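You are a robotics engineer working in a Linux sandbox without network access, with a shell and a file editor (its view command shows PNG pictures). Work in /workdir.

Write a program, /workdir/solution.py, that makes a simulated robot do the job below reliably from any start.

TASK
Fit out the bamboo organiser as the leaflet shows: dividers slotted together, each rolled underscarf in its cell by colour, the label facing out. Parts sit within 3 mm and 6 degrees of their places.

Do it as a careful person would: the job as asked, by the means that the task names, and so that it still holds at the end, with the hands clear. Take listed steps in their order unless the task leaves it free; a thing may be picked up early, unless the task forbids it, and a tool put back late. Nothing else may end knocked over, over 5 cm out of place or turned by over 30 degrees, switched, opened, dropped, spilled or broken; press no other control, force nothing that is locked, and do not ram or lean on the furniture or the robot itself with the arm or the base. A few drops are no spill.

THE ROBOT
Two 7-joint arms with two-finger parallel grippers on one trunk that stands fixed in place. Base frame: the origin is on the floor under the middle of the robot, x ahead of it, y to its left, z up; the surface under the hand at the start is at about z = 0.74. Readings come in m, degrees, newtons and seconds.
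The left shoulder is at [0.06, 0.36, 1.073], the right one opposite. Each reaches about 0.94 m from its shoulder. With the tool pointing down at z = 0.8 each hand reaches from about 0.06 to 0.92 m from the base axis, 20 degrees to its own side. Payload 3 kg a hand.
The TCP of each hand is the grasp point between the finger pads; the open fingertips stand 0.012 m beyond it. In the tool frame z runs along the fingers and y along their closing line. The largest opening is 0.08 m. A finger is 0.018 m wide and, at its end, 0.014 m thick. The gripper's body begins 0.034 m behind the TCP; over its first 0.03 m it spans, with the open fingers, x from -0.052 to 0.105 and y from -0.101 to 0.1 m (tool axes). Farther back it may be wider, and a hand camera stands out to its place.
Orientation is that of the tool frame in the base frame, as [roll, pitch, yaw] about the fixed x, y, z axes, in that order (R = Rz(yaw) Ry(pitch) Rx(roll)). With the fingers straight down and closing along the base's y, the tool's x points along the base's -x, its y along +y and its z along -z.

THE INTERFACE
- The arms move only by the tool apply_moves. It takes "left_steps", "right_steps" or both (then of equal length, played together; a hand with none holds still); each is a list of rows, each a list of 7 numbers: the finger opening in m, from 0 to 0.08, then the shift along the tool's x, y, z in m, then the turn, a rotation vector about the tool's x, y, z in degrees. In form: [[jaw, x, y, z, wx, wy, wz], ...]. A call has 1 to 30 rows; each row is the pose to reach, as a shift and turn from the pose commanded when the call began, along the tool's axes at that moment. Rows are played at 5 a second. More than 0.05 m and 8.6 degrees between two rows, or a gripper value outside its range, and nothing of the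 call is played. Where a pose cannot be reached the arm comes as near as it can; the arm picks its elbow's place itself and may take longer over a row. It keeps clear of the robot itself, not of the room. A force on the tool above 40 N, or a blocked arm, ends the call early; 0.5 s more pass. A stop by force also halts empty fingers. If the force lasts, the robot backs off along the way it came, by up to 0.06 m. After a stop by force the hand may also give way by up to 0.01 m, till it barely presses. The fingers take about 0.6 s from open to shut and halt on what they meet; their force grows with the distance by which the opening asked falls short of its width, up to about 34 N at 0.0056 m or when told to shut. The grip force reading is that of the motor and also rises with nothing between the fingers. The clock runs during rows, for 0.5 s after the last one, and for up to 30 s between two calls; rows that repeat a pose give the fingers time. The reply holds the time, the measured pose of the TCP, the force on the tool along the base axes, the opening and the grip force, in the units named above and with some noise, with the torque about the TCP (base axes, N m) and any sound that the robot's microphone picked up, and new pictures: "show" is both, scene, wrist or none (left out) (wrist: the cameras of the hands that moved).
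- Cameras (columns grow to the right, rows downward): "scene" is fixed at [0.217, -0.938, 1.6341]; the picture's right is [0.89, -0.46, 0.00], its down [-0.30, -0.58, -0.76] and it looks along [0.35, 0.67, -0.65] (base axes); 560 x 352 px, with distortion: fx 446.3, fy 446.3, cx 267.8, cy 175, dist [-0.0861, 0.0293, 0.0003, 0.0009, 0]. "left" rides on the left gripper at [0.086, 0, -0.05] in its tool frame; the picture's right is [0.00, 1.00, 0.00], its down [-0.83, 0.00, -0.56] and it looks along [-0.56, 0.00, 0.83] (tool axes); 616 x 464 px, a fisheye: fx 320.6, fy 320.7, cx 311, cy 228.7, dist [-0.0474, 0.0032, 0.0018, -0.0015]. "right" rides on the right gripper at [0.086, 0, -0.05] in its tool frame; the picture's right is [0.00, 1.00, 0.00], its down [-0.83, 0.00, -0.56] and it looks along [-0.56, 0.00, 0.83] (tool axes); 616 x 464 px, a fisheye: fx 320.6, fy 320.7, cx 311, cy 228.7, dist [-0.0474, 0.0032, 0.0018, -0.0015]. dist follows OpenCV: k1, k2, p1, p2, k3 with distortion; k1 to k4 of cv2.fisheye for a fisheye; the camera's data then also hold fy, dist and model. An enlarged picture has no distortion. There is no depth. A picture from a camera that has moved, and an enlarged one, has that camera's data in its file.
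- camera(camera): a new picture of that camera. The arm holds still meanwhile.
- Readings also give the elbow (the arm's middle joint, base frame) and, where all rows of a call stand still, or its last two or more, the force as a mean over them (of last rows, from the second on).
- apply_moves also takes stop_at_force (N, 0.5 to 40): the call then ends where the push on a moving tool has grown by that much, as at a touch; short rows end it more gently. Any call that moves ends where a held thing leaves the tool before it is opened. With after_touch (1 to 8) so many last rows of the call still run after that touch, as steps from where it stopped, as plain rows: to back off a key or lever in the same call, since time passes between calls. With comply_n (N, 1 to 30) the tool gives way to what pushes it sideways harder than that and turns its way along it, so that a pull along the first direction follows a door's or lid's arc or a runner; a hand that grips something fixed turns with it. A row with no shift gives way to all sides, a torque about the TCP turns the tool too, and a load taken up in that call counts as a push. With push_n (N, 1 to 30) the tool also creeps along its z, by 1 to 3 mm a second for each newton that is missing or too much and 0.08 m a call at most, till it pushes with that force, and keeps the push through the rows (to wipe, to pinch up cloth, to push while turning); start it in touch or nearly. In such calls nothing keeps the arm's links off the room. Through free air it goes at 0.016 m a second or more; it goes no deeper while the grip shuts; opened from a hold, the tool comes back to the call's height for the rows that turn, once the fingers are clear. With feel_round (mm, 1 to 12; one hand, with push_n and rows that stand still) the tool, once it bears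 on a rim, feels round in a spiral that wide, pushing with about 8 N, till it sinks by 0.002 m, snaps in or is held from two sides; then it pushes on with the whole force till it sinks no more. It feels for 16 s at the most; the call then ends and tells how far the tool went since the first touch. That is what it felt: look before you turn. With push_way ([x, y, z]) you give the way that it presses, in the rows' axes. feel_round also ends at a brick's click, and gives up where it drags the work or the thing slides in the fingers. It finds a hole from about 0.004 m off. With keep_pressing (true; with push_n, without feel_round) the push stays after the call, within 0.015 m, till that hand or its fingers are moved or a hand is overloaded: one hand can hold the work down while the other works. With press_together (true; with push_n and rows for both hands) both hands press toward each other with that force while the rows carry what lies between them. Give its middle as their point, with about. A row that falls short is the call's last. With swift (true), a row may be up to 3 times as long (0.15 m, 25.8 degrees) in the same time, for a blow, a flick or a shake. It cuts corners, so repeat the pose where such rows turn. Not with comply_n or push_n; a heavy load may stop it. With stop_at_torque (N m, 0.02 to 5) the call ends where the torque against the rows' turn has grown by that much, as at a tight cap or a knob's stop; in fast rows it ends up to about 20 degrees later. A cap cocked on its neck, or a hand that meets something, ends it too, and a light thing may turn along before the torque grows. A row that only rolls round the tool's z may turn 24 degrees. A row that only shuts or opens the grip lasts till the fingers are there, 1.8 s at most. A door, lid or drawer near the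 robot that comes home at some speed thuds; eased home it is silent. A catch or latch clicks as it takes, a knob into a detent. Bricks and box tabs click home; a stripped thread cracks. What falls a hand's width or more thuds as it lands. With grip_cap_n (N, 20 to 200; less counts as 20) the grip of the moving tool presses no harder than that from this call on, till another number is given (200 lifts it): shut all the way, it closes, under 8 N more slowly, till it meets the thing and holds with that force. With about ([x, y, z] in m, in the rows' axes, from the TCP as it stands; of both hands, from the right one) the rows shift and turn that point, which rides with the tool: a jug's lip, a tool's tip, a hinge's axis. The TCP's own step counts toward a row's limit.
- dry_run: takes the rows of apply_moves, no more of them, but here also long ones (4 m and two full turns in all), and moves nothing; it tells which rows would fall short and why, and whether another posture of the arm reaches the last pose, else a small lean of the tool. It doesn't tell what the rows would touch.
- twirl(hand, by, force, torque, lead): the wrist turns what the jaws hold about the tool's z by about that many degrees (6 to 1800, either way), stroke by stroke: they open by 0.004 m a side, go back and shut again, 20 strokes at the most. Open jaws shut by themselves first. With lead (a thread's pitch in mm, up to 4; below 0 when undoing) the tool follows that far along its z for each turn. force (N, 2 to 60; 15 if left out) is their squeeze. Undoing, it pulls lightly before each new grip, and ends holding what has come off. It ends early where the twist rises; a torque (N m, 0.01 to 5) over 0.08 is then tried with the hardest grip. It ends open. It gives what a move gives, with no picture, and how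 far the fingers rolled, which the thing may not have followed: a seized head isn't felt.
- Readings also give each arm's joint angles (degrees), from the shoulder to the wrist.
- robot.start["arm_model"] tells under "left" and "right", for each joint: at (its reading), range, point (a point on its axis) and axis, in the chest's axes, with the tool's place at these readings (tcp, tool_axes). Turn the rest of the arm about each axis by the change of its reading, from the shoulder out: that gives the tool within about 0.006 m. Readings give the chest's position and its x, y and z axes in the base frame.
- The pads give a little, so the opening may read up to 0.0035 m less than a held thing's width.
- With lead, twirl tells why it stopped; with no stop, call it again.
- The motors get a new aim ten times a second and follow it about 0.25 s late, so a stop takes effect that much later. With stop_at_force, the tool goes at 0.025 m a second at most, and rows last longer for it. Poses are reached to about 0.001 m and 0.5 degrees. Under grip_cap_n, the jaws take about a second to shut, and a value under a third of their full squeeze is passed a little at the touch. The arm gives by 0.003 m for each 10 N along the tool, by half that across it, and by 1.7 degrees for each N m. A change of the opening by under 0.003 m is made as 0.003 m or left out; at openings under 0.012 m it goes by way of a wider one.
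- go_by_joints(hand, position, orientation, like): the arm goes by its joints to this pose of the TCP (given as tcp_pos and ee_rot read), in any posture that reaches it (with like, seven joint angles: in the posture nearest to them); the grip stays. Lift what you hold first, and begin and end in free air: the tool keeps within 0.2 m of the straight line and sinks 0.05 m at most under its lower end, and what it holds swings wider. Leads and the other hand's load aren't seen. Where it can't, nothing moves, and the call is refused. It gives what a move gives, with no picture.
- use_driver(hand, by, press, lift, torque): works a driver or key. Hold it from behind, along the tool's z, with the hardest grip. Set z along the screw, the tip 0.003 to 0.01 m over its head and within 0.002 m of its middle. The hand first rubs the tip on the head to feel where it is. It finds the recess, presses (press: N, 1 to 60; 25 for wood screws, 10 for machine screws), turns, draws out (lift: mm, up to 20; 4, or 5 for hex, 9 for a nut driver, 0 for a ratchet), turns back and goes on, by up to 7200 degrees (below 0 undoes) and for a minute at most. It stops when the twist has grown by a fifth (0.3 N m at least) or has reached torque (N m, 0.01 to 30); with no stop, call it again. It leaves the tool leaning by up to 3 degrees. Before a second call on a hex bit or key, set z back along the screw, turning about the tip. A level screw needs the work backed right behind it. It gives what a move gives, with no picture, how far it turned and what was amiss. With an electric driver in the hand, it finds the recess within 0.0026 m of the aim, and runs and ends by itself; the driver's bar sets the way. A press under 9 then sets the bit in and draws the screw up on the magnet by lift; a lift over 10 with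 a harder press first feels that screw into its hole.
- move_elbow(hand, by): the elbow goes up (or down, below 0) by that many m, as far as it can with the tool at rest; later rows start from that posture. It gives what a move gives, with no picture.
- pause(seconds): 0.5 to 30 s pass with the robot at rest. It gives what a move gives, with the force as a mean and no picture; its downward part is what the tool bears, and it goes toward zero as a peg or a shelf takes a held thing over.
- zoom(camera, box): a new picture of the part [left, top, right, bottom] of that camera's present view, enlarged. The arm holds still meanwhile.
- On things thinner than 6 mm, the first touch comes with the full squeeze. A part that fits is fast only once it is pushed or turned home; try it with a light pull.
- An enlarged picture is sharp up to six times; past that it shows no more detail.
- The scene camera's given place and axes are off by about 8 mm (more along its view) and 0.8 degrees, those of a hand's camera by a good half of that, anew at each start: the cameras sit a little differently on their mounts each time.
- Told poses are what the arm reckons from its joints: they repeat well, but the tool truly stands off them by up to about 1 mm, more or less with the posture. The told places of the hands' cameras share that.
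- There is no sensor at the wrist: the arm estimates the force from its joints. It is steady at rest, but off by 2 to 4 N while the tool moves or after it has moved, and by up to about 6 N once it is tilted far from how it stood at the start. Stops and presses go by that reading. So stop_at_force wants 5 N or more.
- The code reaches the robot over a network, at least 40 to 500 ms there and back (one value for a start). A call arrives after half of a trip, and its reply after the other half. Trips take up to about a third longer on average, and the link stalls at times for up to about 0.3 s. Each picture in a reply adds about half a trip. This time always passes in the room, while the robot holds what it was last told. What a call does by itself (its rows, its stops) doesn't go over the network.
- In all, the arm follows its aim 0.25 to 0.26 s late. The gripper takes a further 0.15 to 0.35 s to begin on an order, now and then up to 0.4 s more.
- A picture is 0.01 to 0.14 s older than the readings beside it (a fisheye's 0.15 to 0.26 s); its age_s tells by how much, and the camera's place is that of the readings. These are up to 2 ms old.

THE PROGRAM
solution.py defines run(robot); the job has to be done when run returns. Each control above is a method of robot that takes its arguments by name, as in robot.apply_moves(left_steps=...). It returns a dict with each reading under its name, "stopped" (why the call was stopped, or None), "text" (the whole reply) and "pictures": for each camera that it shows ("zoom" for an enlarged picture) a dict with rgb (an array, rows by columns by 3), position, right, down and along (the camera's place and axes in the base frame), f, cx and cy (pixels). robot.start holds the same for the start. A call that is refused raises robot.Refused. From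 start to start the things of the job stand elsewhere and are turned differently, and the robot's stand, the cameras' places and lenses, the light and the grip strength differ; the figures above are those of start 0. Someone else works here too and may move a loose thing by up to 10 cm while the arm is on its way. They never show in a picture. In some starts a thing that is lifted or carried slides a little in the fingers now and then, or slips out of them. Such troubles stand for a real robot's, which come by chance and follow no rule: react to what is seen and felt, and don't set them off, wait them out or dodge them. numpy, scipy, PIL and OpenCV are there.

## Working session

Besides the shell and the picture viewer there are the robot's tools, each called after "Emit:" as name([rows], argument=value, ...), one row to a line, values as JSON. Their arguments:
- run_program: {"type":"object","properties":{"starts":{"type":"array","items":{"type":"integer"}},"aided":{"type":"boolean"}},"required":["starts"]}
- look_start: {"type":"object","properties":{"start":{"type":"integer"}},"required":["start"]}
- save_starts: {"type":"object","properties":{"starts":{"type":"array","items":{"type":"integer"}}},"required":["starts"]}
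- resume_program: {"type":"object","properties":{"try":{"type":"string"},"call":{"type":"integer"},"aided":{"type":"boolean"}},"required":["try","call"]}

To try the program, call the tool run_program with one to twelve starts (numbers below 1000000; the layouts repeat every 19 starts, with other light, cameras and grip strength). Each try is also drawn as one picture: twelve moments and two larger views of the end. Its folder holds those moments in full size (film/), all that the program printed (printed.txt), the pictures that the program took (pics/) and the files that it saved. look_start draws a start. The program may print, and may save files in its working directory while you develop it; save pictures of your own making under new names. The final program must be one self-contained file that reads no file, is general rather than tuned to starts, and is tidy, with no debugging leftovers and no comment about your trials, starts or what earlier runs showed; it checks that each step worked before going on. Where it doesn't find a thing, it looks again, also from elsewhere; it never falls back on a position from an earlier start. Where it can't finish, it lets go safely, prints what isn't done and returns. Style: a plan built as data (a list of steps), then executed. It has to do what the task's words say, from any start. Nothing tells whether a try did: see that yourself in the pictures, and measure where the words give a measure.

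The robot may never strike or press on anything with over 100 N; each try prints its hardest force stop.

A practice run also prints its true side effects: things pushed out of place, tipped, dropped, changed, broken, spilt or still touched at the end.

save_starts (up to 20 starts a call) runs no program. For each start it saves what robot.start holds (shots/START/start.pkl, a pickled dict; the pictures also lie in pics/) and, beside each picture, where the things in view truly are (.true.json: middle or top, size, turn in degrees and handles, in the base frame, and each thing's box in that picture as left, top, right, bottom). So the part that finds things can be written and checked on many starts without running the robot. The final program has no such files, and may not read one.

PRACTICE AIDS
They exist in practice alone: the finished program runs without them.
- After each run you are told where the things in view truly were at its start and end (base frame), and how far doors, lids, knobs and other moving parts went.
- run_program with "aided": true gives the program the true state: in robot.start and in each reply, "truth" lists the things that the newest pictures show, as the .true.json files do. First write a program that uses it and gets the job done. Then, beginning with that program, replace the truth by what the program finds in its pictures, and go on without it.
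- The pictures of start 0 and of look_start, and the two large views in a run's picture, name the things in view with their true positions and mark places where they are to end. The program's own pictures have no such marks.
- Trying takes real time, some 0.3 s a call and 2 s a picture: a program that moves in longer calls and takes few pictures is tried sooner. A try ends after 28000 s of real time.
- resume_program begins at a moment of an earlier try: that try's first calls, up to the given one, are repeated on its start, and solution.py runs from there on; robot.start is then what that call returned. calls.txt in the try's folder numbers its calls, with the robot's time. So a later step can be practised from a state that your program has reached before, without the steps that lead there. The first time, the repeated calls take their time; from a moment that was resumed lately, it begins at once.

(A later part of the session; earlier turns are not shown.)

```bash
cd /workdir && cat src/d_vis.py src/e_things.py
```

```text
# ---------------------------------------------------------------- seeing

class Outline:
    """Sample points on a shape's edges, each with its direction and the normals of the two faces there.

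    A crease shows when either face is turned to the eye, any other edge only as a contour.
    """

    def __init__(self, edges, spacing=4.0):
        self.edges, rows = edges, []
        for a, b, first, second, crease in edges:
            a, b = np.array(a, float), np.array(b, float)
            count = max(1, round(norm(b - a) / spacing)) if norm(b - a) > 4.5 or spacing > 3 else 3
            for share in (np.arange(count) + 0.5) / count:
                rows.append([a + share * (b - a), unit(b - a), first, second, [crease] * 3])
        rows = np.array(rows, float)
        self.points, self.ways, self.normals, self.crease = rows[:, 0], rows[:, 1], rows[:, 2:4], rows[:, 4, 0] > 0

    def shown(self, eye):
        facing = (self.normals * unit(eye - self.points)[:, None]).sum(-1) > 0
        return np.where(self.crease, facing.any(1), facing[:, 0] != facing[:, 1])


def block_edges(spans, crease=False):
    edges, axes = [], np.eye(3)
    for k, i, j in product(range(3), (0, 1), (0, 1)):
        u, v = (k + 1) % 3, (k + 2) % 3
        corner = axes[u] * spans[2 * u + i] + axes[v] * spans[2 * v + j]
        edges.append((corner + axes[k] * spans[2 * k], corner + axes[k] * spans[2 * k + 1],
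                      axes[u] * (2 * i - 1), axes[v] * (2 * j - 1), crease))
    return edges


def drawn_edges(corners, normal):
    return [(a, b, normal, normal, True) for a, b in zip(corners, corners[1:])]


def moved_edges(edges, pose):
    return [(*transform(pose, [a, b]), pose[:3, :3] @ first, pose[:3, :3] @ second, crease)
            for a, b, first, second, crease in edges]


def rectangle_edges(half_x, half_y, z):
    return drawn_edges([(i * half_x, j * half_y, z) for i, j in ((1, 1), (-1, 1), (-1, -1), (1, -1), (1, 1))], UP)


def ring(radius, z, sides=40):
    turn = np.linspace(0, 2 * np.pi, sides + 1)
    return np.c_[radius * np.cos(turn), radius * np.sin(turn), np.full(sides + 1, z)]


def cylinder_edges(radius, height, bevel):
    corners = ring(1, 0)
    facets, edges = unit(corners[1:] + corners[:-1]), []
    for a, b, out, following in zip(corners, corners[1:], facets, np.roll(facets, -1, 0)):
        for end in (UP, -UP):
            shoulder, top, slope = end * (height / 2 - bevel), end * height / 2, unit(out + end)
            edges += [(radius * a + shoulder, radius * b + shoulder, out, slope, False),
                      ((radius - bevel) * a + top, (radius - bevel) * b + top, slope, end, False)]
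        edges.append((radius * b - shoulder, radius * b + shoulder, out, following, False))
    return edges


class View:
    """A hand camera's picture with the pose that it was taken from."""

    def __init__(self, picture, arm):
        self.arm, self.hand = arm, arm.pose
        u, _, v = np.linalg.svd(np.array([picture["right"], picture["down"], picture["along"]]).T)
        self.told = frame(*transform(self.hand, CAMERA_IN_HAND))
        self.told[:3, :3] = u @ v
        self.focal = np.array([picture["f"], picture.get("fy", picture["f"])])
        self.centre = np.array([picture["cx"], picture["cy"]])
        self.lens = np.r_[np.asarray(picture["dist"])[::-1], 1.0]
        self.log = np.log(cv2.GaussianBlur(picture["rgb"].astype(np.float32), (0, 0), 0.7) + 8)
        self.width = arm.width
        self.masked = None

    @property
    def camera(self):
        return self.told @ frame(*self.arm.mount)

    def pixels(self, points):
        """Where points given in the camera's frame appear."""
        across = np.maximum(norm(points[..., :2], axis=-1), 1e-9)
        angle = np.minimum(np.arctan2(across, points[..., 2]), 1.3)
        return points[..., :2] * (angle * np.polyval(self.lens, angle ** 2) / across)[..., None] * self.focal + self.centre

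    def project(self, points):
        return self.pixels(transform(inv(self.camera), points))

    def rays(self, pixels):
        flat = (pixels - self.centre) / self.focal
        angle = radius = norm(flat, axis=-1, keepdims=True).clip(1e-9, 1.15)
        for _ in range(6):
            angle = radius / np.polyval(self.lens, angle ** 2)
        return np.concatenate([unit(flat) * np.sin(angle), np.cos(angle)], -1) @ self.camera[:3, :3].T

    def clear(self, pixels):
        """Which pixels lie within the lens's circle and beside the hand itself."""
        if self.masked is None or not np.array_equal(self.masked[0], self.arm.mount):
            rows, columns = self.log.shape[:2]
            grid = np.mgrid[1.5:columns:4, 1.5:rows:4].T
            eye = self.camera[:3, 3]
            hand = hand_solid(self.width, with_camera=False).at(self.hand)
            free = ~hand.hides(eye + 200 * self.rays(grid.reshape(-1, 2)), eye, 1.0).reshape(grid.shape[:2])
            free &= norm(grid - self.centre, axis=-1) < 300
            free = cv2.erode(free.astype(np.uint8), np.ones((3, 3)), borderValue=0)
            self.masked = self.arm.mount.copy(), free > 0
        free = self.masked[1]
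        return free[(pixels[..., 1] // 4).astype(int).clip(0, free.shape[0] - 1),
                    (pixels[..., 0] // 4).astype(int).clip(0, free.shape[1] - 1)]

    def sees(self, points, solids=()):
        seen = self.clear(self.project(points))
        near = ~seen & (norm(points - self.hand[:3, 3], axis=1) < 45)
        if near.any():
            seen[near] = ~hand_solid(self.width, False).at(self.hand).hides(points[near], self.camera[:3, 3], -0.6)
        for solid in solids:
            if seen.any():
                seen[seen] = ~solid.hides(points[seen], self.camera[:3, 3], 0.7)
        return seen

    def sample(self, pixels):
        """The picture's logarithm at these pixels."""
        flat = pixels.reshape(-1, 2).astype(np.float32)
        rows = np.pad(flat, ((0, -len(flat) % 1024 + 1024), (0, 0))).reshape(-1, 1024, 2)
        values = cv2.remap(self.log, rows, None, cv2.INTER_LINEAR, borderMode=cv2.BORDER_REPLICATE)
        return values.reshape(-1, 3)[:len(flat)].reshape(pixels.shape[:-1] + (3,))

    def profiles(self, pixels, normals, reach):
        """The strength of edges that lie across each normal, at every half pixel out to the reach."""
        offsets = np.arange(-2 * reach, 2 * reach + 1)[:, None, None] / 2
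        along = np.arange(-2.0, 3.0)[:, None] * (normals[:, ::-1] * [-1, 1])[:, None, None]
        strips = np.exp(self.sample(pixels[:, None, None] + offsets * normals[:, None, None] + along)).mean(2)
        return 2 * norm(gaussian_filter1d(strips, 1.0, axis=1, order=1) / gaussian_filter1d(strips, 10.0, axis=1), axis=2)


def saturate(strength):
    return strength / (strength + 0.07)


@dataclass
class Fit:
    shift: np.ndarray
    support: float
    count: int
    error: np.ndarray


def fit(views, outline, relative, spread, solids=(), search=True):
    """Find the shift for which the outline lies on the edges in the pictures.

    relative(shift, view) is the outline's pose in the view's camera frame, and spread is how far
    each number of the shift may be expected to be off. Support is the share of the edges found.
    """
    spread = np.asarray(spread, float)
    free = np.flatnonzero(spread)
    shift = np.zeros(len(spread))

    def measure(reach=None):
        parts = []
        for view in views:
            pose = relative(shift, view)
            chosen = outline.shown(inv(pose)[:3, 3])
            chosen[chosen] = view.sees(transform(view.camera @ pose, outline.points[chosen]), solids)
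            points = outline.points[chosen]
            pixels = view.pixels(transform(pose, points))
            ways = unit(view.pixels(transform(pose, points + 0.2 * outline.ways[chosen])) - pixels)
            normals = ways[:, ::-1] * [-1, 1]
            slopes = [((view.pixels(transform(relative(shift + 0.01 * nudge, view), points)) - pixels) * normals).sum(1)
                      for nudge in np.diag(spread)[free]]
            parts.append((view, pixels, normals, 100 * np.transpose(slopes)))
        slopes = np.vstack([part[3] for part in parts])
        if len(slopes) < 6:
            return slopes, None
        reach = reach or int(np.clip(2.5 * np.percentile(norm(slopes, axis=1), 80), 4, 45))
        return slopes, np.vstack([view.profiles(pixels, normals, reach) for view, pixels, normals, _ in parts])

    for width in (1.0, 0.25) if search else ():
        slopes, profiles = measure(None if width == 1 else 8)
        if profiles is not None:
            shift[free] += best_shift(saturate(profiles), slopes * width) * width * spread[free]
    for _ in range(3):
        slopes, profiles = measure(4)
        if profiles is None:
            return Fit(shift, 0.0, 0, spread)
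        offsets, strengths = nearest_peaks(profiles)
        step, prior = np.zeros(len(free)), shift[free] / spread[free]
        for scale in (1.0, 0.6, 0.4, 0.4):
            weights = saturate(strengths) ** 2 / (1 + ((offsets - slopes @ step) / scale) ** 2) ** 2
            information = slopes.T @ (weights[:, None] * slopes) + np.eye(len(free))
            step = np.linalg.solve(information, slopes.T @ (weights * offsets) - prior)
        shift[free] += step * spread[free]
    found = (abs(offsets - slopes @ step) < 0.9) * np.clip(strengths / 0.06 - 0.3, 0, 1)
    error = spread.copy()
    error[free] *= np.sqrt(np.diag(inv(information)))
    return Fit(shift, float(found.mean()), len(found), error)


def best_shift(profiles, slopes):
    """Search ever more narrowly for the shift that puts the most edge strength under the samples."""
    random = np.random.default_rng(0)
    keep = random.permutation(len(slopes))[:400]
    profiles, slopes = profiles[keep], slopes[keep]
    middle, size = profiles.shape[1] // 2, slopes.shape[1]
    typical = np.median(norm(slopes, axis=1))
    trials = np.vstack([np.zeros(size), 1.2 * random.standard_normal((2500, size))])
    for width in (0.3, 0.15, 0.08, 0.04, 0.02):
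        smooth = gaussian_filter1d(profiles, max(0.5, width * typical), axis=1)
        smooth -= gaussian_filter1d(profiles, 6 + 2 * width * typical, axis=1)
        smooth[:, [0, -1]] = 0
        columns = np.rint(middle + 2 * trials @ slopes.T).astype(int).clip(0, 2 * middle)
        scores = smooth[np.arange(len(slopes)), columns].mean(1) * (1 - 0.01 * (trials ** 2).sum(1))
        best = trials[np.argsort(-scores)[:40]]
        trials = np.vstack([best, np.repeat(best, 30, 0) + 0.7 * width * random.standard_normal((1200, size))])
    return best[0]


def nearest_peaks(profiles):
    """For each profile, the offset in pixels and the strength of the edge that lies nearest its middle."""
    offsets = (np.arange(profiles.shape[1]) - profiles.shape[1] // 2)[1:-1] / 2
    left, here, right = profiles[:, :-2], profiles[:, 1:-1], profiles[:, 2:]
    peaks = here * ((here > left) & (here >= right))
    rows, best = np.arange(len(here)), np.argmax(saturate(peaks) * np.exp(-offsets ** 2 / 5), 1)
    fine = (left - right)[rows, best] / np.minimum((left + right - 2 * here)[rows, best], -1e-9)
    return offsets[best] + fine.clip(-1, 1) / 4, peaks[rows, best]


def locate(views, outline, pose, spread, solids=(), search=True, about=None):
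    """Fit an outline's pose near a guess. The spread is for x, y, z, yaw, pitch and roll of the frame
    given as about; by default that has the base's axes and lies at the guess."""
    about = frame(*pose[:3, 3]) if about is None else about
    rest = inv(about) @ pose
    result = fit(views, outline, lambda shift, view: inv(view.camera) @ about @ frame(*shift) @ rest, spread, solids, search)
    return about @ frame(*result.shift) @ rest, result


def colour_at(view, points, solids=()):
    """The typical colour at these points as logarithms, or None where most of them are hidden."""
    seen = view.sees(points, solids)
    return np.median(view.sample(view.project(points[seen])), 0) - view.arm.tint if seen.mean() > 0.5 else None


def colour_distance(a, b):
    """How unlike two colours are; brightness counts for less than hue."""
    brighter = (a - b).mean(-1, keepdims=True)
    return norm(a - b - 0.86 * brighter, axis=-1)


class Level:
    """The pictures laid onto a level plane, where the edges that lie at its height agree."""

    STEP = 2.0

    def __init__(self, views, height, area):
        self.height, self.corner = height, np.array([area[0], area[2]], float)
        grid = np.moveaxis(np.mgrid[area[0]:area[1]:self.STEP, area[2]:area[3]:self.STEP], 0, -1)
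        self.points = np.dstack([grid, np.full(grid.shape[:2], height)])
        edges, weight, colour = 0, 0, 0
        for view in views:
            pixels = view.project(self.points)
            picture = view.sample(pixels)
            steep = unit(view.camera[:3, 3] - self.points)[..., 2]
            seen = view.clear(pixels) * np.clip(4 * steep - 1.4, 0, 1)
            slope = cv2.Sobel(picture, cv2.CV_32F, 0, 1) + 1j * cv2.Sobel(picture, cv2.CV_32F, 1, 0)
            doubled = (slope ** 2).sum(-1) / 16
            edges = edges + seen * np.exp(1j * np.angle(doubled)) * saturate(np.sqrt(abs(doubled))) ** 2
            weight, colour = weight + seen, colour + seen[..., None] * picture
        self.edges, self.seen = edges / (weight + 0.5), weight > 0.1
        self.colour = colour / np.maximum(weight, 1e-6)[..., None]

    def find(self, outline, yaws, count=1, apart=30.0):
        """The best places for an outline's level edges at this height, as (score, x, y, yaw)."""
        top = abs(outline.points[:, 2] - outline.points[:, 2].max()) < 3
        top &= abs(outline.ways[:, 2]) < 0.1
        border = int(norm(outline.points[top, :2], axis=1).max() / self.STEP)
        shape = [cv2.getOptimalDFTSize(n + border) for n in self.edges.shape]
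        smooth = gaussian_filter1d(gaussian_filter1d(self.edges, 0.7, axis=0), 0.7, axis=1)
        spectrum = fft2(smooth.astype(np.complex64), shape)
        scores = []
        for yaw in yaws:
            turn = frame(yaw=yaw)
            cells = np.rint(transform(turn, outline.points[top])[:, :2] / self.STEP).astype(int)
            ways = transform(turn, outline.ways[top])
            stencil = np.zeros(shape, np.complex64)
            np.add.at(stencil, tuple((cells % shape).T), -(ways[:, 0] + 1j * ways[:, 1]) ** 2 / top.sum())
            scores.append(ifft2(spectrum * np.conj(fft2(stencil))).real[:self.edges.shape[0], :self.edges.shape[1]])
        best, turn = np.max(scores, 0), np.argmax(scores, 0)
        peaks = np.argwhere((best == maximum_filter(best, int(2 * apart / self.STEP) + 1)) & (best > 0.02))
        return sorted(((float(best[i, j]), *self.points[i, j, :2], yaws[turn[i, j]]) for i, j in peaks), reverse=True)[:count]


# ---------------------------------------------------------------- the things

TABLE = 740.0


@dataclass
class Grip:
    """The hand's pose in a part's frame, the width between the pads, and how awkward it is."""
    pose: np.ndarray
    width: float
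    cost: float


@dataclass
class Kind:
    """A shape with the turns that leave it unchanged, its grips, and its play once it is in its place."""
    solid: Solid
    outline: Outline
    turns: np.ndarray = None
    grips: list = None
    play: tuple = None

    def underside(self, pose):
        solid = self.solid.at(pose)
        return (solid.centres[:, 2] - solid.halves @ abs(solid.directions[:, 2])).min()


@dataclass(eq=False)
class Thing:
    name: str
    kind: Kind
    pose: np.ndarray = None
    sure: bool = False
    home: "Thing" = None

    @property
    def solid(self):
        return self.kind.solid.at(self.pose)


@dataclass
class Hold:
    """A part with its pose in the hand's frame."""
    part: Thing
    pose: np.ndarray
    width: float


def divider_kind(length, strips):
    """A divider has a dark strip along its top, in pieces between its slots."""
    half = length / 2
    edges = [edge for edge in block_edges((-half, half, -2, 2, -15, 18)) if edge[0][0] == edge[1][0] and edge[0][2] < 0]
    edges += [edge for edge in block_edges((5 - half, half - 5, -2, 2, -20, 18)) if edge[0][0] != edge[1][0] and edge[0][2] < 0]
    for start, end in strips:
        edges += block_edges((start, end, -2, 2, 18, 20))
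    grips = [Grip(frame(78 - half, 0, 13, 0, pitch), 4, abs(pitch) / 5) for pitch in (0, -10, -20, 10)]
    return Kind(Solid.blocks((-half, half, -2, 2, -20, 20)), Outline(edges, 3.0), frames(0, 0, 0, (0, 180), 0, 0),
                grips, (0.4, 0.7, 2.5, 0.4, 1.5, 0))


LONG = divider_kind(187, [(-93.2, -36.3), (-27.7, 27.7), (36.3, 93.2)])
SHORT = divider_kind(160, [(-79.7, 79.7)])
LABEL = Kind(Solid.blocks((-30, 30, -0.75, 0.75, -23, 23)), Outline(block_edges((-30, 30, -0.75, 0.75, -23, 23)), 2.0),
             frames(0, 0, 0, 0, 0, 0), [Grip(frame(yaw=yaw) @ frame(28, 0, 24), 1.5, 0) for yaw in (0, 180)],
             (0.7, 1, 3, 1, 2, 2))
ROLL = Kind(Solid.cylinder(22.5, 68), Outline(cylinder_edges(22.7, 68, 5)), frames(0, 0, 0, range(0, 360, 10), 0, 0),
            [Grip(frame(0, 0, 27, 0, pitch), 45, abs(pitch) / 10) for pitch in (0, -15, -30, 15, 30)], (3, 3, 0, 0, 0, 0))
BOX = Kind(Solid.blocks((-102, 102, -88.5, 88.5, 0, 8), (-102, 102, -88.5, -80.5, 0, 50), (-102, 102, 80.5, 88.5, 0, 50),
                        (-102, -94, -88.5, 88.5, 0, 50), (94, 102, -88.5, 88.5, 0, 50), (-35, 35, -94, -88, 9, 36)),
           Outline(rectangle_edges(102, 88.5, 50) + rectangle_edges(94, 80.5, 50)))

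RACK_SLOTS = {"first long divider": (LONG, frame(0, 76, 25)), "second long divider": (LONG, frame(0, 38, 25)),
              "first short divider": (SHORT, frame(0, 0, 25)), "second short divider": (SHORT, frame(0, -38, 25)),
              "label": (LABEL, frame(0, -76, 28))}
RACK = Kind(Solid.blocks((-25, 25, -92, 92, 0, 5), (-25, 25, -92, -78, 0, 17), (-25, 25, 79, 92, 0, 17),
                         *((-25, 25, y + 3, y + 35, 0, 17) for y in (-76, -38, 0, 38))),
            Outline(rectangle_edges(25, 92, 17)))

SHEET_LEAN = frame(pitch=-26.8)
SHEET = Kind(Solid(transform(SHEET_LEAN, [[0, 0, 150]]) + [90, 0, 0], np.array([[100.0, 216, 155]]),
                   np.array([[1, 0, 0], [0, 1, 0], SHEET_LEAN[:3, 2]])),
             Outline(moved_edges(drawn_edges([(0, 210, 297), (0, 210, 0), (0, -210, 0), (0, -210, 297)], [-1, 0, 0]),
                                 SHEET_LEAN), 6.0))

COLOURS = {"white": (0.49, 0.61, 0.56), "tan": (0.40, 0.39, 0.18), "brown": (-0.21, -0.33, -0.48),
           "pink": (0.42, 0.30, 0.31), "red": (0.18, -0.38, -0.36), "purple": (-0.13, -0.22, 0.13),
           "green": (-0.32, 0.04, -0.24), "blue": (-0.36, -0.07, 0.23), "black": (-0.47, -0.34, -0.34)}
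ROLL_RIM = Outline(drawn_edges(ring(22, 0), UP))
ROLL_END = np.array([(x, y, 33.0) for x, y in product(range(-15, 16, 3), repeat=2) if x * x + y * y < 260])


def line(length):
    return Outline(drawn_edges([(0, -length / 2, 0), (0, length / 2, 0)], UP))
```

```bash
cd /workdir && cat src/f_table.py src/g_move.py src/h_job.py
```

```text
# ---------------------------------------------------------------- what is where

class Table:
    """What is known of the things on the table, and how it is read from pictures."""

    def __init__(self, arms):
        self.arms = arms
        self.fixtures = [Solid.blocks((150, 1400, -1200, 900, 600, TABLE - 3))]
        self.box, self.rack = Thing("box", BOX), Thing("rack", RACK)
        self.plates = [Thing(name, kind, home=self.rack) for name, (kind, _) in RACK_SLOTS.items()]
        self.rolls = [Thing(f"{colour} roll", ROLL) for colour in COLOURS]
        self.colours = dict(zip(self.rolls, np.array(list(COLOURS.values()))))
        self.parts = {part.name: part for part in self.plates + self.rolls}

    def things(self, *without):
        """The things that are known to stand on the table."""
        left_out = [*without, *(arm.held.part for arm in self.arms if arm.held)]
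        return [thing for thing in (self.box, self.rack, *self.parts.values()) if thing.sure and thing not in left_out]

    def solids(self, *without):
        return [thing.solid for thing in self.things(*without)] + [
            arm.held.part.kind.solid.at(arm.pose @ arm.held.pose)
            for arm in self.arms if arm.held and arm.held.part not in without]

    def settle(self, thing, pose):
        """Note a thing's pose; what stands in it goes along."""
        for part in self.parts.values():
            if part.home is thing:
                part.pose = pose @ inv(thing.pose) @ part.pose
        thing.pose, thing.sure = pose, True

    def find_box(self, views):
        """The box's pose up to a half turn, from its rim."""
        for score, x, y, yaw in Level(views, TABLE + 50, (330, 950, -250, 450)).find(BOX.outline, np.arange(0, 180, 2.0)):
            if score > 0.27:
                return frame(x, y, TABLE, yaw)
        raise Setback("the box is not to be seen")

    def calibrate(self, arm, views, trust):
        """Find how the hand's camera sits on its mount, and the box with it, from views of the rim."""
        box = self.box.pose
        rows, sides = [np.diag(1 / np.r_[trust, trust, 1, 8, 8, 8])], [np.zeros(6)]
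        for view in views:
            pose, result = locate([view], BOX.outline, box, (10, 10, 10, 1.5, 0, 0))
            if result.support > 0.6:
                weight = 1 / (0.5 + norm(result.error[:3])) ** 2
                rows.append(weight * np.c_[np.eye(3), -view.told[:3, :3]])
                sides.append(weight * (pose - box)[:3, 3])
        shifts = np.linalg.lstsq(np.vstack(rows), np.concatenate(sides), rcond=None)[0]
        box, arm.mount = frame(*shifts[:3]) @ box, arm.mount + np.r_[shifts[3:], 0, 0, 0]
        for spread, search in ((1.0, True), (3.0, False), (3.0, False)):
            mount = arm.mount
            result = fit(views, BOX.outline,
                         lambda shift, view: inv(view.told @ frame(*mount + shift[:6])) @ box @ frame(*shift[6:]),
                         spread * np.array([2, 2, 2, 0.4, 0.4, 0.4, 1.5, 1.5, 0.3, 0.7]), search=search)
            box, arm.mount = box @ frame(*result.shift[6:]), mount + result.shift[:6]
        if result.support < 0.65:
            raise Setback(f"the {arm.side} camera's views of the box do not agree")
        self.settle(self.box, box)

    def find_holder(self, views):
        """Turn the box's frame so that the wall with the brass posts of the label holder lies toward -y."""
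        xs = np.arange(-44, 45)
        patch = np.array([[(x, -93, z) for z in range(16, 33, 2)] for x in xs], float)
        evidence = {}
        for yaw in (0, 180):
            side = self.box.pose @ frame(yaw=yaw)
            points = transform(side, patch)
            facing = [(-unit(transform(inv(side), view.camera[:3, 3]) - patch[44, 4])[1], view) for view in views
                      if view.sees(points.reshape(-1, 3), self.solids(self.box)).all()]
            square, view = max(facing, key=lambda pair: pair[0], default=(0, None))
            if square > 0.28:
                warmth = view.sample(view.project(points)).mean(1) @ [1, 0, -1]
                evidence[yaw] = warmth[abs(abs(xs) - 30) < 4].mean() - warmth[abs(abs(xs) - 30) > 8].mean() - 0.17
        if not evidence or len(evidence) == 2 and evidence[0] * evidence[180] > 0:
            raise Setback("the label holder is not to be seen")
        if evidence.get(180, 0) > evidence.get(0, 0):
            self.box.pose = self.box.pose @ frame(yaw=180)

    def find_fixtures(self, views):
        """The standing leaflets, and the walls at the table's far and left edges."""
        level = Level(views, TABLE, (350, 1250, -800, 800))
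        sheets = []
        for _, x, y, yaw in level.find(line(420), np.arange(-16.0, 17), 20, 40):
            if len(sheets) < 2 and 700 < x < (sheets[0][0, 3] + 140 if sheets else 1100):
                pose, result = locate(views, SHEET.outline, frame(x, y, TABLE, yaw), (4, 25, 0, 1, 0, 0))
                if result.support > 0.33 and all(abs(pose - other)[1, 3] > 400 for other in sheets):
                    sheets.append(pose)
        behind = min(pose[0, 3] for pose in sheets) + 170 if sheets else 900
        far = [x for _, x, _, _ in level.find(line(140), [0], 300) if x > behind]
        left = [y for _, _, y, _ in level.find(line(500), np.arange(86.0, 95), 20, 60) if y > 400]
        if not (sheets and far and left):
            raise Setback("the leaflet or the table's edges are not to be seen")
        self.fixtures[1:] = [SHEET.solid.at(pose) for pose in sheets] + [
            Solid.blocks((far[0] - 10, 1500, -1200, 900, 600, 2000)), Solid.blocks((0, 1500, left[0] - 15, 1200, 600, 2000))]
        for arm in self.arms:
            arm.elbow_limit = left[0] - 135

    def find_rack(self, views):
        """The rack by the plates that still stand in it."""
        plates = [plate for plate in self.plates if plate.home is self.rack]
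        tops, whole = ([edge for plate in chosen for edge in moved_edges(plate.kind.outline.edges, RACK_SLOTS[plate.name][1])]
                       for chosen in ([plate for plate in plates if plate.kind is not LABEL] or plates, plates))
        tops, whole = Outline(tops, 3.0), Outline(whole + RACK.outline.edges, 3.0)
        level = Level(views, TABLE + tops.points[:, 2].max(), (300, 1000, 0, 680))
        trials = [locate(views, whole, frame(x, y, TABLE, yaw), (3, 3, 0, 1, 0, 0))
                  for _, x, y, yaw in level.find(tops, np.arange(-180, 180, 2.0), 4, 15)]
        pose, result = max(trials, key=lambda trial: trial[1].support, default=(None, None))
        if not result or result.support < 0.45:
            raise Setback("the rack is not to be seen")
        self.rack.pose, self.rack.sure = pose, True
        for plate in plates:
            plate.pose, plate.sure = pose @ RACK_SLOTS[plate.name][1], True

    def roll_colour(self, views, pose, solids=()):
        colours = [colour_at(view, transform(pose, ROLL_END), solids) for view in views]
        colours = [colour for colour in colours if colour is not None]
        return np.median(colours, 0) if colours else None

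    def upright_rolls(self, views, area, count, floor=TABLE):
        """The poses and colours of things that look like a standing roll and are not known yet."""
        found, taken = [], self.fixtures[1:] + self.solids()
        for _, x, y, _ in Level(views, floor + 64, area).find(ROLL_RIM, [0], count + 20, 18):
            pose = frame(x, y, floor + 34)
            if len(found) < count and ROLL.solid.gaps(pose[None], taken)[0] > -10:
                pose, result = locate(views, ROLL.outline, pose, (2, 2, 0, 0, 0, 0), taken)
                colour = self.roll_colour(views, pose)
                if result.support > 0.42 and colour is not None:
                    found.append((pose, colour))
                    taken.append(ROLL.solid.at(pose))
        return found

    def find_rolls(self, views):
        """All nine rolls, named by their colours, and with them each camera's tint."""
        for roll in self.rolls:
            roll.sure = False
        found = self.upright_rolls([view for view in views if view.arm.side == "right"], (270, 1000, -470, 250), 9)
        if len(found) < 9:
            raise Setback(f"only {len(found)} of the rolls are to be seen")
        poses, colours = map(np.array, zip(*found))
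        palette = np.array(list(COLOURS.values()))
        distances = colour_distance(palette[:, None], colours - colours.mean(0))
        for roll, match in zip(self.rolls, linear_sum_assignment(distances ** 2)[1]):
            roll.pose, roll.sure = poses[match], True
        if max(distances[linear_sum_assignment(distances ** 2)]) > 0.25:
            raise Setback("the rolls' colours are not those of the leaflet")
        for arm in self.arms:
            own = [view for view in views if view.arm is arm]
            seen = [(self.roll_colour(own, roll.pose, self.solids(roll)), roll) for roll in self.rolls]
            arm.tint = arm.tint + np.median([colour - self.colours[roll] for colour, roll in seen if colour is not None], 0)

    def review_rolls(self, view):
        """Notice the standing rolls that are no longer where they were."""
        for roll in self.things():
            if roll.kind is ROLL and roll.pose[2, 2] > 0.99 and unit(view.camera[:3, 3] - roll.pose[:3, 3])[2] > 0.55:
                colour = self.roll_colour([view], roll.pose, self.solids(roll))
                if colour is not None and colour_distance(colour, self.colours[roll]) > 0.24:
                    roll.sure, roll.home = False, None

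    def confirm(self, thing, views, spread, least=0.5, about=None):
        """Fit a thing near where it is believed to be. True if it is there."""
        pose, result = locate(views, thing.kind.outline, thing.pose, spread, self.solids(thing), about=about)
        thing.sure = result.support > least
        if thing.sure:
            self.settle(thing, pose)
        return thing.sure


# ---------------------------------------------------------------- finding the way

CARRY_HEIGHT = 832.0
BACK_OFF = 50.0


def raised(pose, by):
    return frame(z=by) @ pose


class Planner:
    """Chooses stances, viewpoints and routes that keep clear of everything on the table."""

    def __init__(self, table):
        self.table = table

    def gaps(self, arm, poses):
        """The least gap of the hand and its load at each pose."""
        obstacles = self.table.fixtures + self.table.solids(arm.held and arm.held.part)
        obstacles += [hand_solid(other.width).at(other.pose) for other in self.table.arms if other is not arm]
        gaps = hand_solid(arm.held.width if arm.held else max(arm.jaw, arm.width)).gaps(poses, obstacles)
        return np.minimum(gaps, arm.held.part.kind.solid.gaps(poses @ arm.held.pose, obstacles)) if arm.held else gaps

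    def route(self, arm, goal):
        """The stops of a clear way to the goal, or None."""
        for height, pull in sorted(product((0, 900, 960, 1030), (0, 60, 130, 220)), key=lambda way: max(way[0], 860) + way[1]):
            stops = [frame(-pull, 0, max(0, height - pose[2, 3])) @ pose for pose in (arm.pose, goal)] + [goal]
            path = np.array([arm.pose, *arm.path(stops, 15, 6)])
            gaps = self.gaps(arm, path)
            steps = np.r_[0, np.cumsum(norm(np.diff(path[:, :3, 3], axis=0), axis=1))] / 8
            needed = np.minimum(15, np.minimum(gaps[0] + steps, gaps[-1] + steps[-1] - steps)) - 1.5
            if (gaps >= needed).all() and arm.posture(path[1:])[1].min() > 3:
                return [stop for before, stop in zip([arm.pose] + stops, stops) if not np.allclose(before, stop)]
        return None

    def travel(self, arm, goal):
        stops = self.route(arm, goal)
        if stops is None:
            raise Setback(f"there is no clear way for the {arm.side} hand")
        if stops:
            arm.sweep(*stops)

    def look_at(self, arm, target, bearing, lean, distance):
        """A view of the target from as near to the given direction and distance as the arm can come."""
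        changes = np.array(list(product(range(-90, 91, 15), range(-24, 17, 8), (0, 30, 70))), float)
        changes = changes[np.argsort(abs(changes) @ [1 / 15, 1 / 8, 1 / 40])]
        bearings, leans, distances = (changes + [bearing, lean, distance]).T
        poses = frame(yaw=bearings, pitch=leans - 22)
        poses[:, :3, 3] = target + frame(yaw=bearings, pitch=leans)[:, :3, 2] * distances[:, None]
        poses = poses @ frame(*-CAMERA_IN_HAND)
        for pose in poses[(self.gaps(arm, poses) > 15) & (arm.posture(poses)[1] > 10) & (leans > -3)][:12]:
            stops = self.route(arm, pose)
            if stops:
                arm.sweep(*stops)
                return [arm.look()]
        return []

    def stance(self, arm, part, grip, poses, jaw):
        """The cost of the easiest hand pose that holds the part by the grip at one of the poses, and that pose."""
        poses = (poses[:, None] @ part.kind.turns).reshape(-1, 4, 4)
        hands = poses @ grip.pose
        level = hands[:, 2, 2] > 0.5
        if not level.any():
            return np.inf, None
        poses, hands = poses[level], hands[level]
        lift = CARRY_HEIGHT - part.kind.underside(poses[0])
        stages = np.concatenate([hands, hands @ frame(z=BACK_OFF / 2), hands @ frame(z=BACK_OFF), raised(hands, lift)])
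        gaps = hand_solid(jaw).gaps(stages, self.table.fixtures + self.table.solids(part)).reshape(4, -1).min(0)
        room = np.full(len(hands), -1.0)
        if (gaps > 2.5).any():
            room[gaps > 2.5] = arm.posture(stages[np.tile(gaps > 2.5, 4)])[1].reshape(4, -1).min(0)
        twist = abs(arm.numbers(hands)[:, 3] - arm.bearing(hands[:, :3, 3]))
        costs = np.where(room > 5, 25 / np.maximum(gaps - 1, 1) + 40 / np.maximum(room, 1) + twist / 200, np.inf)
        return costs.min() + grip.cost, hands[costs.argmin()]


# ---------------------------------------------------------------- the job

class Job:
    def __init__(self, robot):
        link = Link(robot)
        self.left, self.right = self.arms = Arm(link, "left"), Arm(link, "right")
        self.table = Table(self.arms)
        self.planner = Planner(self.table)
        self.views = [View(robot.start["pictures"][arm.side], arm) for arm in self.arms]

    def views_by(self, arm):
        return [view for view in self.views if view.arm is arm]

    def use(self, arm):
        """Send the other arm out of the way."""
        for other in self.arms:
            if other is not arm and norm(other.pose - other.rest) > 10:
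                self.planner.travel(other, other.rest)
        return arm

    def look_over_table(self, attempt):
        places = {self.right: [(400, -260), (680, -260), (660, -40), (400, -40)], self.left: [(540, 110), (560, 330)]}
        for arm, spots in places.items():
            self.use(arm)
            for x, y in spots:
                arm.sweep(frame(x - 30 * attempt, y - 20 * attempt, 1025 + 20 * attempt))
                self.views.append(arm.look())
        self.table.settle(self.table.box, self.table.find_box(self.views_by(self.left)))
        self.table.find_fixtures(self.views)

    def calibrate(self, side, attempt):
        arm, box = self.use(getattr(self, side)), self.table.box
        middle, yaw = transform(box.pose, [0, 0, 50]), numbers(box.pose)[3] + 25 * attempt
        wishes = {"left": [(yaw + 90, 36, 220), (yaw - 90, 36, 220), (yaw, 6, 200), (yaw + 180, 14, 190)],
                  "right": [(-30, 20, 200), (30, 36, 230), (120, 10, 200)]}[side]
        self.table.fixtures.append(Solid.blocks((150, 1400, -1200, 900, TABLE, CARRY_HEIGHT)))
        try:
            for wish in sorted(wishes, key=lambda wish: arm.numbers(frame(*middle, wish[0]))[3]):
                self.views += self.planner.look_at(arm, middle, *wish)
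        finally:
            self.table.fixtures.pop()
        self.table.calibrate(arm, self.views_by(arm), 20 if arm is self.left else 1)

    def take_stock(self, attempt):
        self.table.find_fixtures(self.views)
        self.table.find_rolls(self.views)
        self.table.find_rack(self.views_by(self.left))
        self.table.find_holder(self.views)

    def choose(self, part, goals):
        """The arm and grip that serve best both where the part is and at one of the goals."""
        ways = []
        for arm, grip in product(self.arms, part.kind.grips):
            cost, _ = self.planner.stance(arm, part, grip, part.pose[None], grip.width + 16)
            if cost < np.inf:
                ways.append((cost + self.planner.stance(arm, part, grip, goals, grip.width + 9)[0], arm, grip))
        cost, arm, grip = min(ways, key=lambda way: way[0], default=(np.inf, None, None))
        return (arm, grip) if cost < np.inf else None

    def take(self, arm, part, grip):
        self.use(arm)
        arm.jaw = grip.width + 16
        for _ in range(3):
            cost, hand = self.planner.stance(arm, part, grip, part.pose[None], arm.jaw)
            if cost == np.inf:
                raise Setback(f"there is no room to take the {part.name}")
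            self.planner.travel(arm, hand @ frame(z=BACK_OFF))
            view, before = arm.look(), part.pose
            self.table.review_rolls(view)
            if not (part.sure and self.table.confirm(part, [view], (2.5, 2.5, 0.3, 1, 0, 0), 0.4)):
                raise Setback(f"the {part.name} is not where it was")
            if norm((part.pose - before)[:3, 3]) < 3:
                break
        hand = part.pose @ inv(before) @ hand if part.kind is not ROLL else frame(*(part.pose - before)[:3, 3]) @ hand
        if arm.move(hand @ frame(z=BACK_OFF * 0.7), hand, stride=5, guard=8):
            raise Setback(f"the fingers met something on their way to the {part.name}")
        arm.stay(0)
        if abs(arm.width - grip.width) > min(3.5, grip.width / 2):
            part.sure = False
            raise Setback(f"the fingers did not close on the {part.name}")
        in_hand = inv(arm.pose) @ hand @ inv(grip.pose)
        in_hand[1, 3] = 0
        arm.held, part.home = Hold(part, in_hand, grip.width), None
        arm.move(raised(arm.pose, CARRY_HEIGHT - part.kind.underside(part.pose)), stride=12)

    def sight(self, arm):
        """See the held part and the box in one picture."""
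        view, held = arm.look(), arm.held
        self.table.review_rolls(view)
        pose, result = locate([view], held.part.kind.outline, view.hand @ held.pose, (2, 0.4, 2.5, 0.3, 2, 0.3),
                              self.table.solids(held.part), about=view.hand)
        if result.support > 0.35:
            held.pose = inv(view.hand) @ pose
        self.table.confirm(self.table.box, [view], (1.5, 1.5, 0.4, 0.6, 0, 0))
        return result

    def put(self, arm, part, place):
        held, box = arm.held, self.table.box
        goal = box.pose @ place
        cost, hand = self.planner.stance(arm, part, Grip(inv(held.pose), held.width, 0), goal[None], held.width + 9)
        if cost == np.inf:
            raise Setback(f"there is no room to put the {part.name} in")
        place = inv(box.pose) @ hand @ held.pose

        def aim(height, nudge=0.0):
            return box.pose @ raised(place, height) @ frame(nudge) @ inv(held.pose)

        depth = part.kind.underside(goal)
        entry = (776 if part.kind is LABEL else 790) - depth
        self.planner.travel(arm, aim(CARRY_HEIGHT - depth))
        self.sight(arm)
        for nudge in (0, 0, 1, -1, 2, -2):
            if not box.sure:
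                raise Setback("the box is not where it was")
            if part.kind is not ROLL:
                arm.move(aim(entry + (17 if part.kind is LABEL else 5)), stride=8)
                self.sight(arm)
                arm.move(aim(entry + (17 if part.kind is LABEL else 5), nudge))
            else:
                arm.move(aim(CARRY_HEIGHT - depth - 10))
            arm.move(aim(entry + 2, nudge), aim(-3 if part.kind is not LABEL else 0, nudge), stride=3, guard=8)
            if (arm.pose @ held.pose)[2, 3] - (box.pose @ place)[2, 3] < 4:
                break
            arm.move(aim(entry + 17 if part.kind is not ROLL else CARRY_HEIGHT - depth), stride=8)
            self.sight(arm)
        else:
            raise Setback(f"the {part.name} does not go in")
        self.let_go(arm)
        part.home = box

    def let_go(self, arm):
        held, arm.held = arm.held, None
        held.part.pose = arm.pose @ held.pose
        arm.stay(max(held.width + 9, 12.5))
        arm.move(arm.pose @ frame(z=BACK_OFF), stride=10)

    def check(self, part, place, views):
        """Whether the part is seen to sit in its place."""
        table = self.table
        table.confirm(table.box, views, (1.5, 1.5, 0.4, 0.6, 0, 0))
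        goal = part.pose = table.box.pose @ place
        table.confirm(part, views, part.kind.play, 0.35, goal)
        error = numbers(inv(goal) @ part.pose)
        return part.sure and norm(error[:3]) < 2.5 and abs(error[3:]).max() < 4

    def fit_in(self, name, place, attempt):
        part, box = self.table.parts[name], self.table.box
        if not part.sure:
            raise Setback(f"the {name} is lost")
        put_at = raised(place, 14) if part.kind is LABEL else place
        way = self.choose(part, (box.pose @ put_at)[None])
        if not way:
            raise Setback(f"neither hand can bring the {name} to its place")
        arm, grip = way
        self.take(arm, part, grip)
        self.put(arm, part, put_at)
        if not self.check(part, place, [arm.look()]):
            raise Setback(f"the {name} does not sit in its place")

    def make_safe(self):
        for arm in self.arms:
            if arm.held:
                self.let_go(arm)

    def clear_hands(self, attempt):
        self.use(None)


@dataclass
class Step:
    name: str
    action: callable
    arguments: tuple = ()


LEAFLET = [("second long divider", frame(0, 27.5, 28)), ("first long divider", frame(0, -27.5, 28)),
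           ("second short divider", frame(32, 0, 28, 90)), ("first short divider", frame(-32, 0, 28, 90)),
           *((f"{colour} roll", frame(x, y, 42))
             for y, row in ((55, ("green", "blue", "black")), (0, ("pink", "red", "purple")), (-55, ("white", "tan", "brown")))
             for x, colour in zip((-64, 0, 64), row)),
           ("label", frame(0, -90.3, 35))]

PLAN = [Step("look over the table", Job.look_over_table),
        *(Step(f"calibrate the {side} camera", Job.calibrate, (side,)) for side in ("left", "right")),
        Step("take stock of the parts", Job.take_stock),
        *(Step(f"fit the {name}", Job.fit_in, (name, place)) for name, place in LEAFLET),
        Step("clear the hands", Job.clear_hands)]


def run(robot):
    job = Job(robot)
    for step in PLAN:
        for attempt in range(2):
            try:
                step.action(job, *step.arguments, attempt)
                break
            except Setback as setback:
                print(f"{step.name}: {setback}")
                job.make_safe()
```

```bash
cd /workdir && cat dev/wrap.py dev/replay.py dev/sim.py dev/off.py dev/showlog.py dev/t16.py dev/t19.py; ls runs; ls runs/012_start0 | head
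```

```text
# ======== development wrapper
import pickle, time, traceback
class Log:
    def __init__(s, robot):
        s.robot=robot; s.start=robot.start; s.Refused=robot.Refused; s.log=[('start',{},robot.start)]
    def __getattr__(s, name):
        def f(**kw):
            try: r=getattr(s.robot,name)(**kw)
            except s.Refused as e: s.log.append((name,kw,{'refused':str(e)})); raise
            s.log.append((name,kw,r)); return r
        return f
_run=run
def run(robot):
    robot=Log(robot)
    try: _run(robot)
    finally: pickle.dump(robot.log,open('log.pkl','wb'))
import sys,pickle,numpy as np,importlib.util
from PIL import Image,ImageDraw
np.set_printoptions(precision=1,suppress=True,linewidth=220)
class End(Exception): pass
class Replay:
    class Refused(Exception): pass
    def __init__(s,folder): s.L=pickle.load(open(folder+'/log.pkl','rb')); s.start=s.L[0][2]; s.i=0; s.truth=None
    def __getattr__(s,name):
        def f(**kw):
            s.i+=1
            if s.i>=len(s.L): raise End()
            n,k,r=s.L[s.i]
            if n!=name or k.keys()!=kw.keys(): print('diverged at',s.i); raise End()
            if 'refused' in r: raise s.Refused(r['refused'])
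            if r.get('truth'): s.truth=r['truth']
            return r
        return f
def module(path):
    sp=importlib.util.spec_from_file_location('m',path); m=importlib.util.module_from_spec(sp); sys.modules['m']=m; sp.loader.exec_module(m); return m
def nearest(m,rb,pose,word):
    c=[t for t in rb.truth if word in t['name']]
    if not c: return None
    t=min(c,key=lambda t:np.linalg.norm(np.array(t['centre'])*1000-pose[:3,3])); return t
from off import *
import sol_dev as S
class Sim:
    class Refused(Exception): pass
    def __init__(s,start):
        s.start=start; s.r={k:v for k,v in start.items() if k not in('pictures','truth')}; s.calls=0; s.rows=0; s.gj=0; s.maxel=0; s.mingap=99
    def setup(s,job): s.job=job
    def put(s,side,J):
        A=getattr(s.job,side); tcp,hand,piv,_=A.forward(J[None])
        s.r[side+'_joint angles']=J.tolist(); s.maxel=max(s.maxel,piv[0,3,1]); return tcp[0],hand[0]
    def apply_moves(s,show=None,stop_at_force=None,**kw):
        s.r=dict(s.r); s.r['stopped']=None; s.calls+=1
        for key,rows in kw.items():
            side=key.split('_')[0]; A=getattr(s.job,side); P0=A.pose; J=A.reading('joint angles'); prev=np.zeros(7)
            assert len(rows)<=30
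            for row in np.array(rows):
                s.rows+=1
                assert norm(row[1:4]-prev[1:4])<=.05 and (Rotation.from_rotvec(row[4:],degrees=True)*Rotation.from_rotvec(prev[4:],degrees=True).inv()).magnitude()<np.radians(8.6); prev=row
                D=frame(*row[1:4]@TOOL_TO_HAND*1000); D[:3,:3]=Rotation.from_rotvec(row[4:]@TOOL_TO_HAND,degrees=True).as_matrix()
                P=P0@D; Js,room=A.solve(P[None],J[None],list(range(7)),6); J=Js[0]; s.put(side,J)
                if room[0]<0: s.r['stopped']='sim: out of reach or elbow'; break
            s.r[side+'_tcp_pos']=(P[:3,3]/1000).tolist(); s.r[side+'_ee_rot']=Rotation.from_matrix(P[:3,:3]@TOOL_TO_HAND).as_euler('xyz',degrees=True).tolist()
            if row[0]>0: s.r[side+'_width']=row[0]
            elif s.r[side+'_width']>0.0105 and not A.held: s.r[side+'_width']=s.r[side+'_width']-0.016
        return s.r
    def go_by_joints(s,hand,position,orientation,like):
        s.r=dict(s.r); s.gj+=1; s.put(hand,np.array(like)); return s.r
class V0:
    def __init__(s,arm): s.arm=arm; s.hand=arm.pose
def states():
    p='/workdir/dev/states.pkl'
    D=pickle.load(open(p,'rb')) if os.path.exists(p) else {}
    for n,f in sorted(surveys().items()):
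        if n in D: continue
        link,A,V,truth=load(f); T=Table([A['left'],A['right']]); views=V['left']+V['right']
        T.settle(T.box,T.find_box(V['left'][:3])); T.find_fixtures(V['left'][:3]+V['right'][:5])
        T.calibrate(A['left'],V['left'][:7],20); T.calibrate(A['right'],V['right'],1)
        T.find_fixtures(views); T.find_rolls(views); T.find_rack(V['left'][:7]); T.find_holder(views)
        D[n]=dict(start=link.robot.start,poses={t.name:t.pose for t in T.things()},fix=[(f.centres,f.halves,f.directions) for f in T.fixtures],wall=A['left'].elbow_limit+135)
        pickle.dump(D,open(p,'wb'))
    return D
def make(d):
    sim=Sim(d['start']); job=Job(sim); sim.setup(job); T=job.table
    for t in [T.box,T.rack,*T.parts.values()]: t.pose,t.sure=d['poses'][t.name].copy(),True
    T.fixtures=[Solid(*f) for f in d['fix']]
    for a in job.arms: a.elbow_limit=d['wall']-135
    return sim,job
def stub():
    Arm.look=lambda s:V0(s); Table.review_rolls=lambda *a:None; Table.confirm=lambda *a,**k:True
    S.locate=lambda views,o,pose,*a,**k:(pose,Fit(np.zeros(6),1,100,np.zeros(6)))
if __name__=='__main__':
    D=states(); stub()
    for n,d in D.items():
        if len(sys.argv)>1 and str(n) not in sys.argv[1:]: continue
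        sim,job=make(d); t0=time.time(); out=[]
        ch=job.take
        def take(arm,part,grip): out.append(arm.side[0].upper()+('%d'%numbers(grip.pose)[4] if abs(numbers(grip.pose)[4])>1 else '')); return ch(arm,part,grip)
        job.take=take
        for step in PLAN[4:]:
            try: step.action(job,*step.arguments,0)
            except Setback as e: out.append('[%s: %s]'%(step.name,e)); job.make_safe()
        print(n,' '.join(out),'calls',sim.calls,'gj',sim.gj,'elbow',round(sim.maxel-d['wall']),round(time.time()-t0),flush=True)
import sys,pickle,numpy as np,glob,time,types,os
sys.path.insert(0,'/workdir')
src=''.join(open(f).read() for f in sorted(glob.glob('/workdir/src/[a-z]_*.py')))
open('/tmp/sol_dev.py','w').write(src)
sys.path.insert(0,'/tmp')
from sol_dev import *
from PIL import Image,ImageDraw
np.set_printoptions(precision=2,suppress=True,linewidth=200)
class Rb:
    class Refused(Exception): pass
def load(folder):
    L=pickle.load(open(folder+'/log.pkl','rb'))
    rb=Rb(); rb.start=L[0][2]; link=Link(rb); A={s:Arm(link,s) for s in('left','right')}
    V={'left':[],'right':[]}; truth={}
    for i,e in enumerate(L):
        r=e[2]
        if 'left_tcp_pos' in r: link.readings=r
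        for t in r.get('truth',[]): truth[(t['name'],tuple(t['centre']))]=t
        for s in A:
            if s in r.get('pictures',{}):
                v=View(r['pictures'][s],A[s]); v.rgb=r['pictures'][s]['rgb']; v.pic=r['pictures'][s]; v.i=i; v.truth=r.get('truth'); V[s].append(v)
    return link,A,V,list(truth.values())
def tpose(t):
    T=frame(*np.array(t['centre'])*1000,t['yaw'])
    return T@frame(0,2.5,-25) if 'bamboo' in t['name'] else T
def draw(v,items,scale=1,gain=1.0):
    im=Image.fromarray((v.rgb*float(gain)).clip(0,255).astype(np.uint8)).resize((int(616*scale),int(464*scale)),Image.LANCZOS); d=ImageDraw.Draw(im)
    for k,(o,T) in enumerate(items):
        c=o.shown((inv(T)@v.camera)[:3,3]); P=transform(T,o.points[c]); P=P[v.sees(P)]
        for u in (v.project(P)+.5)*scale: d.point(tuple(u),fill=[(0,255,0),(255,0,255),(0,255,255)][k%3])
    return im
def mont(ims,cols=3,out='/tmp/m.png'):
    w=max(i.width for i in ims);h=max(i.height for i in ims)
    M=Image.new('RGB',(w*cols,h*((len(ims)+cols-1)//cols)))
    for k,i in enumerate(ims): M.paste(i,((k%cols)*w,(k//cols)*h))
    M.save(out)
def surveys():
    d={}
    for f in sorted(glob.glob('/workdir/runs/0[01][0-9]_start*')):
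        n=int(f.split('start')[1])
        if 38<=n<=56 and int(f.split('/')[-1][:3])<=12: d[n]=f
    return d
def calibrated(only=None):
    cal=pickle.load(open('/workdir/dev/cal.pkl','rb'))
    for n,f in sorted(surveys().items()):
        if only and n not in only: continue
        link,A,V,truth=load(f)
        for s in A: A[s].mount=cal[n][s][0]
        yield n,A,V,truth,cal[n]['left'][1]
import pickle,sys,numpy as np
np.set_printoptions(precision=4,suppress=True,linewidth=220)
L=pickle.load(open(sys.argv[1]+'/log.pkl','rb')); a=int(sys.argv[2]); b=int(sys.argv[3]) if len(sys.argv)>3 else len(L)
for i in list(range(len(L)))[a:b]:
    n,kw,r=L[i][:3]
    for s in ('left','right'):
        if s+'_steps' in kw or kw.get('hand')==s:
            rows=kw.get(s+'_steps') or [[0]*7]
            e=r[s+'_ee_rot']
            print(i,s[0],len(rows),'t',r['clock'],(np.array(r[s+'_tcp_pos'])*1000).round(1),e,'J',np.round(r[s+'_joint angles']).astype(int),'elb',np.round(r[s+'_elbow'],2),'F',r[s+'_force'],'w',round(r[s+'_width']*1000,1),'G' if 'stop_at_force' in kw else '','PIC' if r.get('pictures') else '',(r['stopped'] or '')[:70],[ (k[:30],r[k]) for k in r if 'reach' in k or 'sound' in k or 'heard' in k] or '')
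from off import *
for n,f in sorted(surveys().items()):
    t0=time.time()
    link,A,V,truth=load(f); T=Table([A['left'],A['right']]); views=V['left']+V['right']
    try:
        T.settle(T.box,T.find_box(V['left'][:3])); T.find_fixtures(V['left'][:3]+V['right'][:5])
        T.calibrate(A['left'],V['left'][:7],20); T.calibrate(A['right'],V['right'],1)
        T.find_fixtures(views); T.find_rolls(views); T.find_rack(V['left'][:7]); T.find_holder(views)
    except Setback as e: print(n,e); continue
    tb=tpose([t for t in truth if 'bamboo' in t['name']][0])
    rolls=[r for r in [[np.array(t['centre'])*1000 for t in u.truth if 'rolled' in t['name']] for u in V['right']] if len(r)==9][0]
    lab=tpose([t for t in truth if 'label' in t['name']][0])
    cd=[]
    for u in views:
        T.review_rolls(u)
    print(n,numbers(inv(tb)@T.box.pose)[:4].round(1),'rolls',np.round(max(norm(r.pose[:3,3]-p) for r,p in zip(T.rolls,rolls)),1),sum(r.sure for r in T.rolls),'lab',numbers(inv(lab)@T.parts['label'].pose)[:4].round(1),[f.centres[0,:2].round().tolist() for f in T.fixtures[1:-2]],A['left'].elbow_limit+150,round(time.time()-t0))
from off import *
link,A,V,truth=load('/workdir/runs/012_start0'); 
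T=Table([A['left'],A['right']]); T.settle(T.box,frame(648.8,66.9,740,163)); T.calibrate(A['left'],V['left'][:7],20)
ims=[]
for u in V['left']:
    if u.i in(31,59,272):
        kind={31:LONG,59:SHORT,272:LABEL}[u.i]
        G=inv(frame(28,0,24)) if kind is LABEL else inv(kind.grips[0].pose); P=u.hand@G
        im=Image.fromarray((u.rgb*1.5).clip(0,255).astype(np.uint8)).resize((616*8,464*8),Image.BICUBIC); d=ImageDraw.Draw(im)
        for e in kind.outline.edges:
            if e[0][1]!=e[1][1]:
                q=(u.project(transform(P,[e[0]*[1,1.8,1],e[1]*[1,1.8,1]]))+.5)*8
                for a in q: d.line((a[0]-8,a[1],a[0]+8,a[1]),fill=(0,255,0))
                d.text((q[:,0].max()+10,q[0,1]-5),'%.1f,%.0f'%(e[0][0],e[0][2]),fill=(0,255,255))
        ims+=[im.crop((1900,500,2500,1300)),im.crop((2100,2600,2700,3400))]
mont(ims[::2]+ims[1::2],3)
002_start0
003_start0
004_start0
005_start0
006_start1
006_start11
006_start3
006_start9
007_start20
007_start22
007_start25
007_start28
007_start30
007_start31
007_start32
007_start33
007_start34
007_start37
008_start0
009_start38
009_start42
010_start38
010_start39
010_start40
011_start41
011_start43
011_start44
011_start45
011_start46
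011_start47
011_start48
011_start49
011_start50
011_start51
011_start54
011_start56
012_start0
012_start3
calls.txt
film
film.png
log.pkl
pics
printed.txt
solution.py
```

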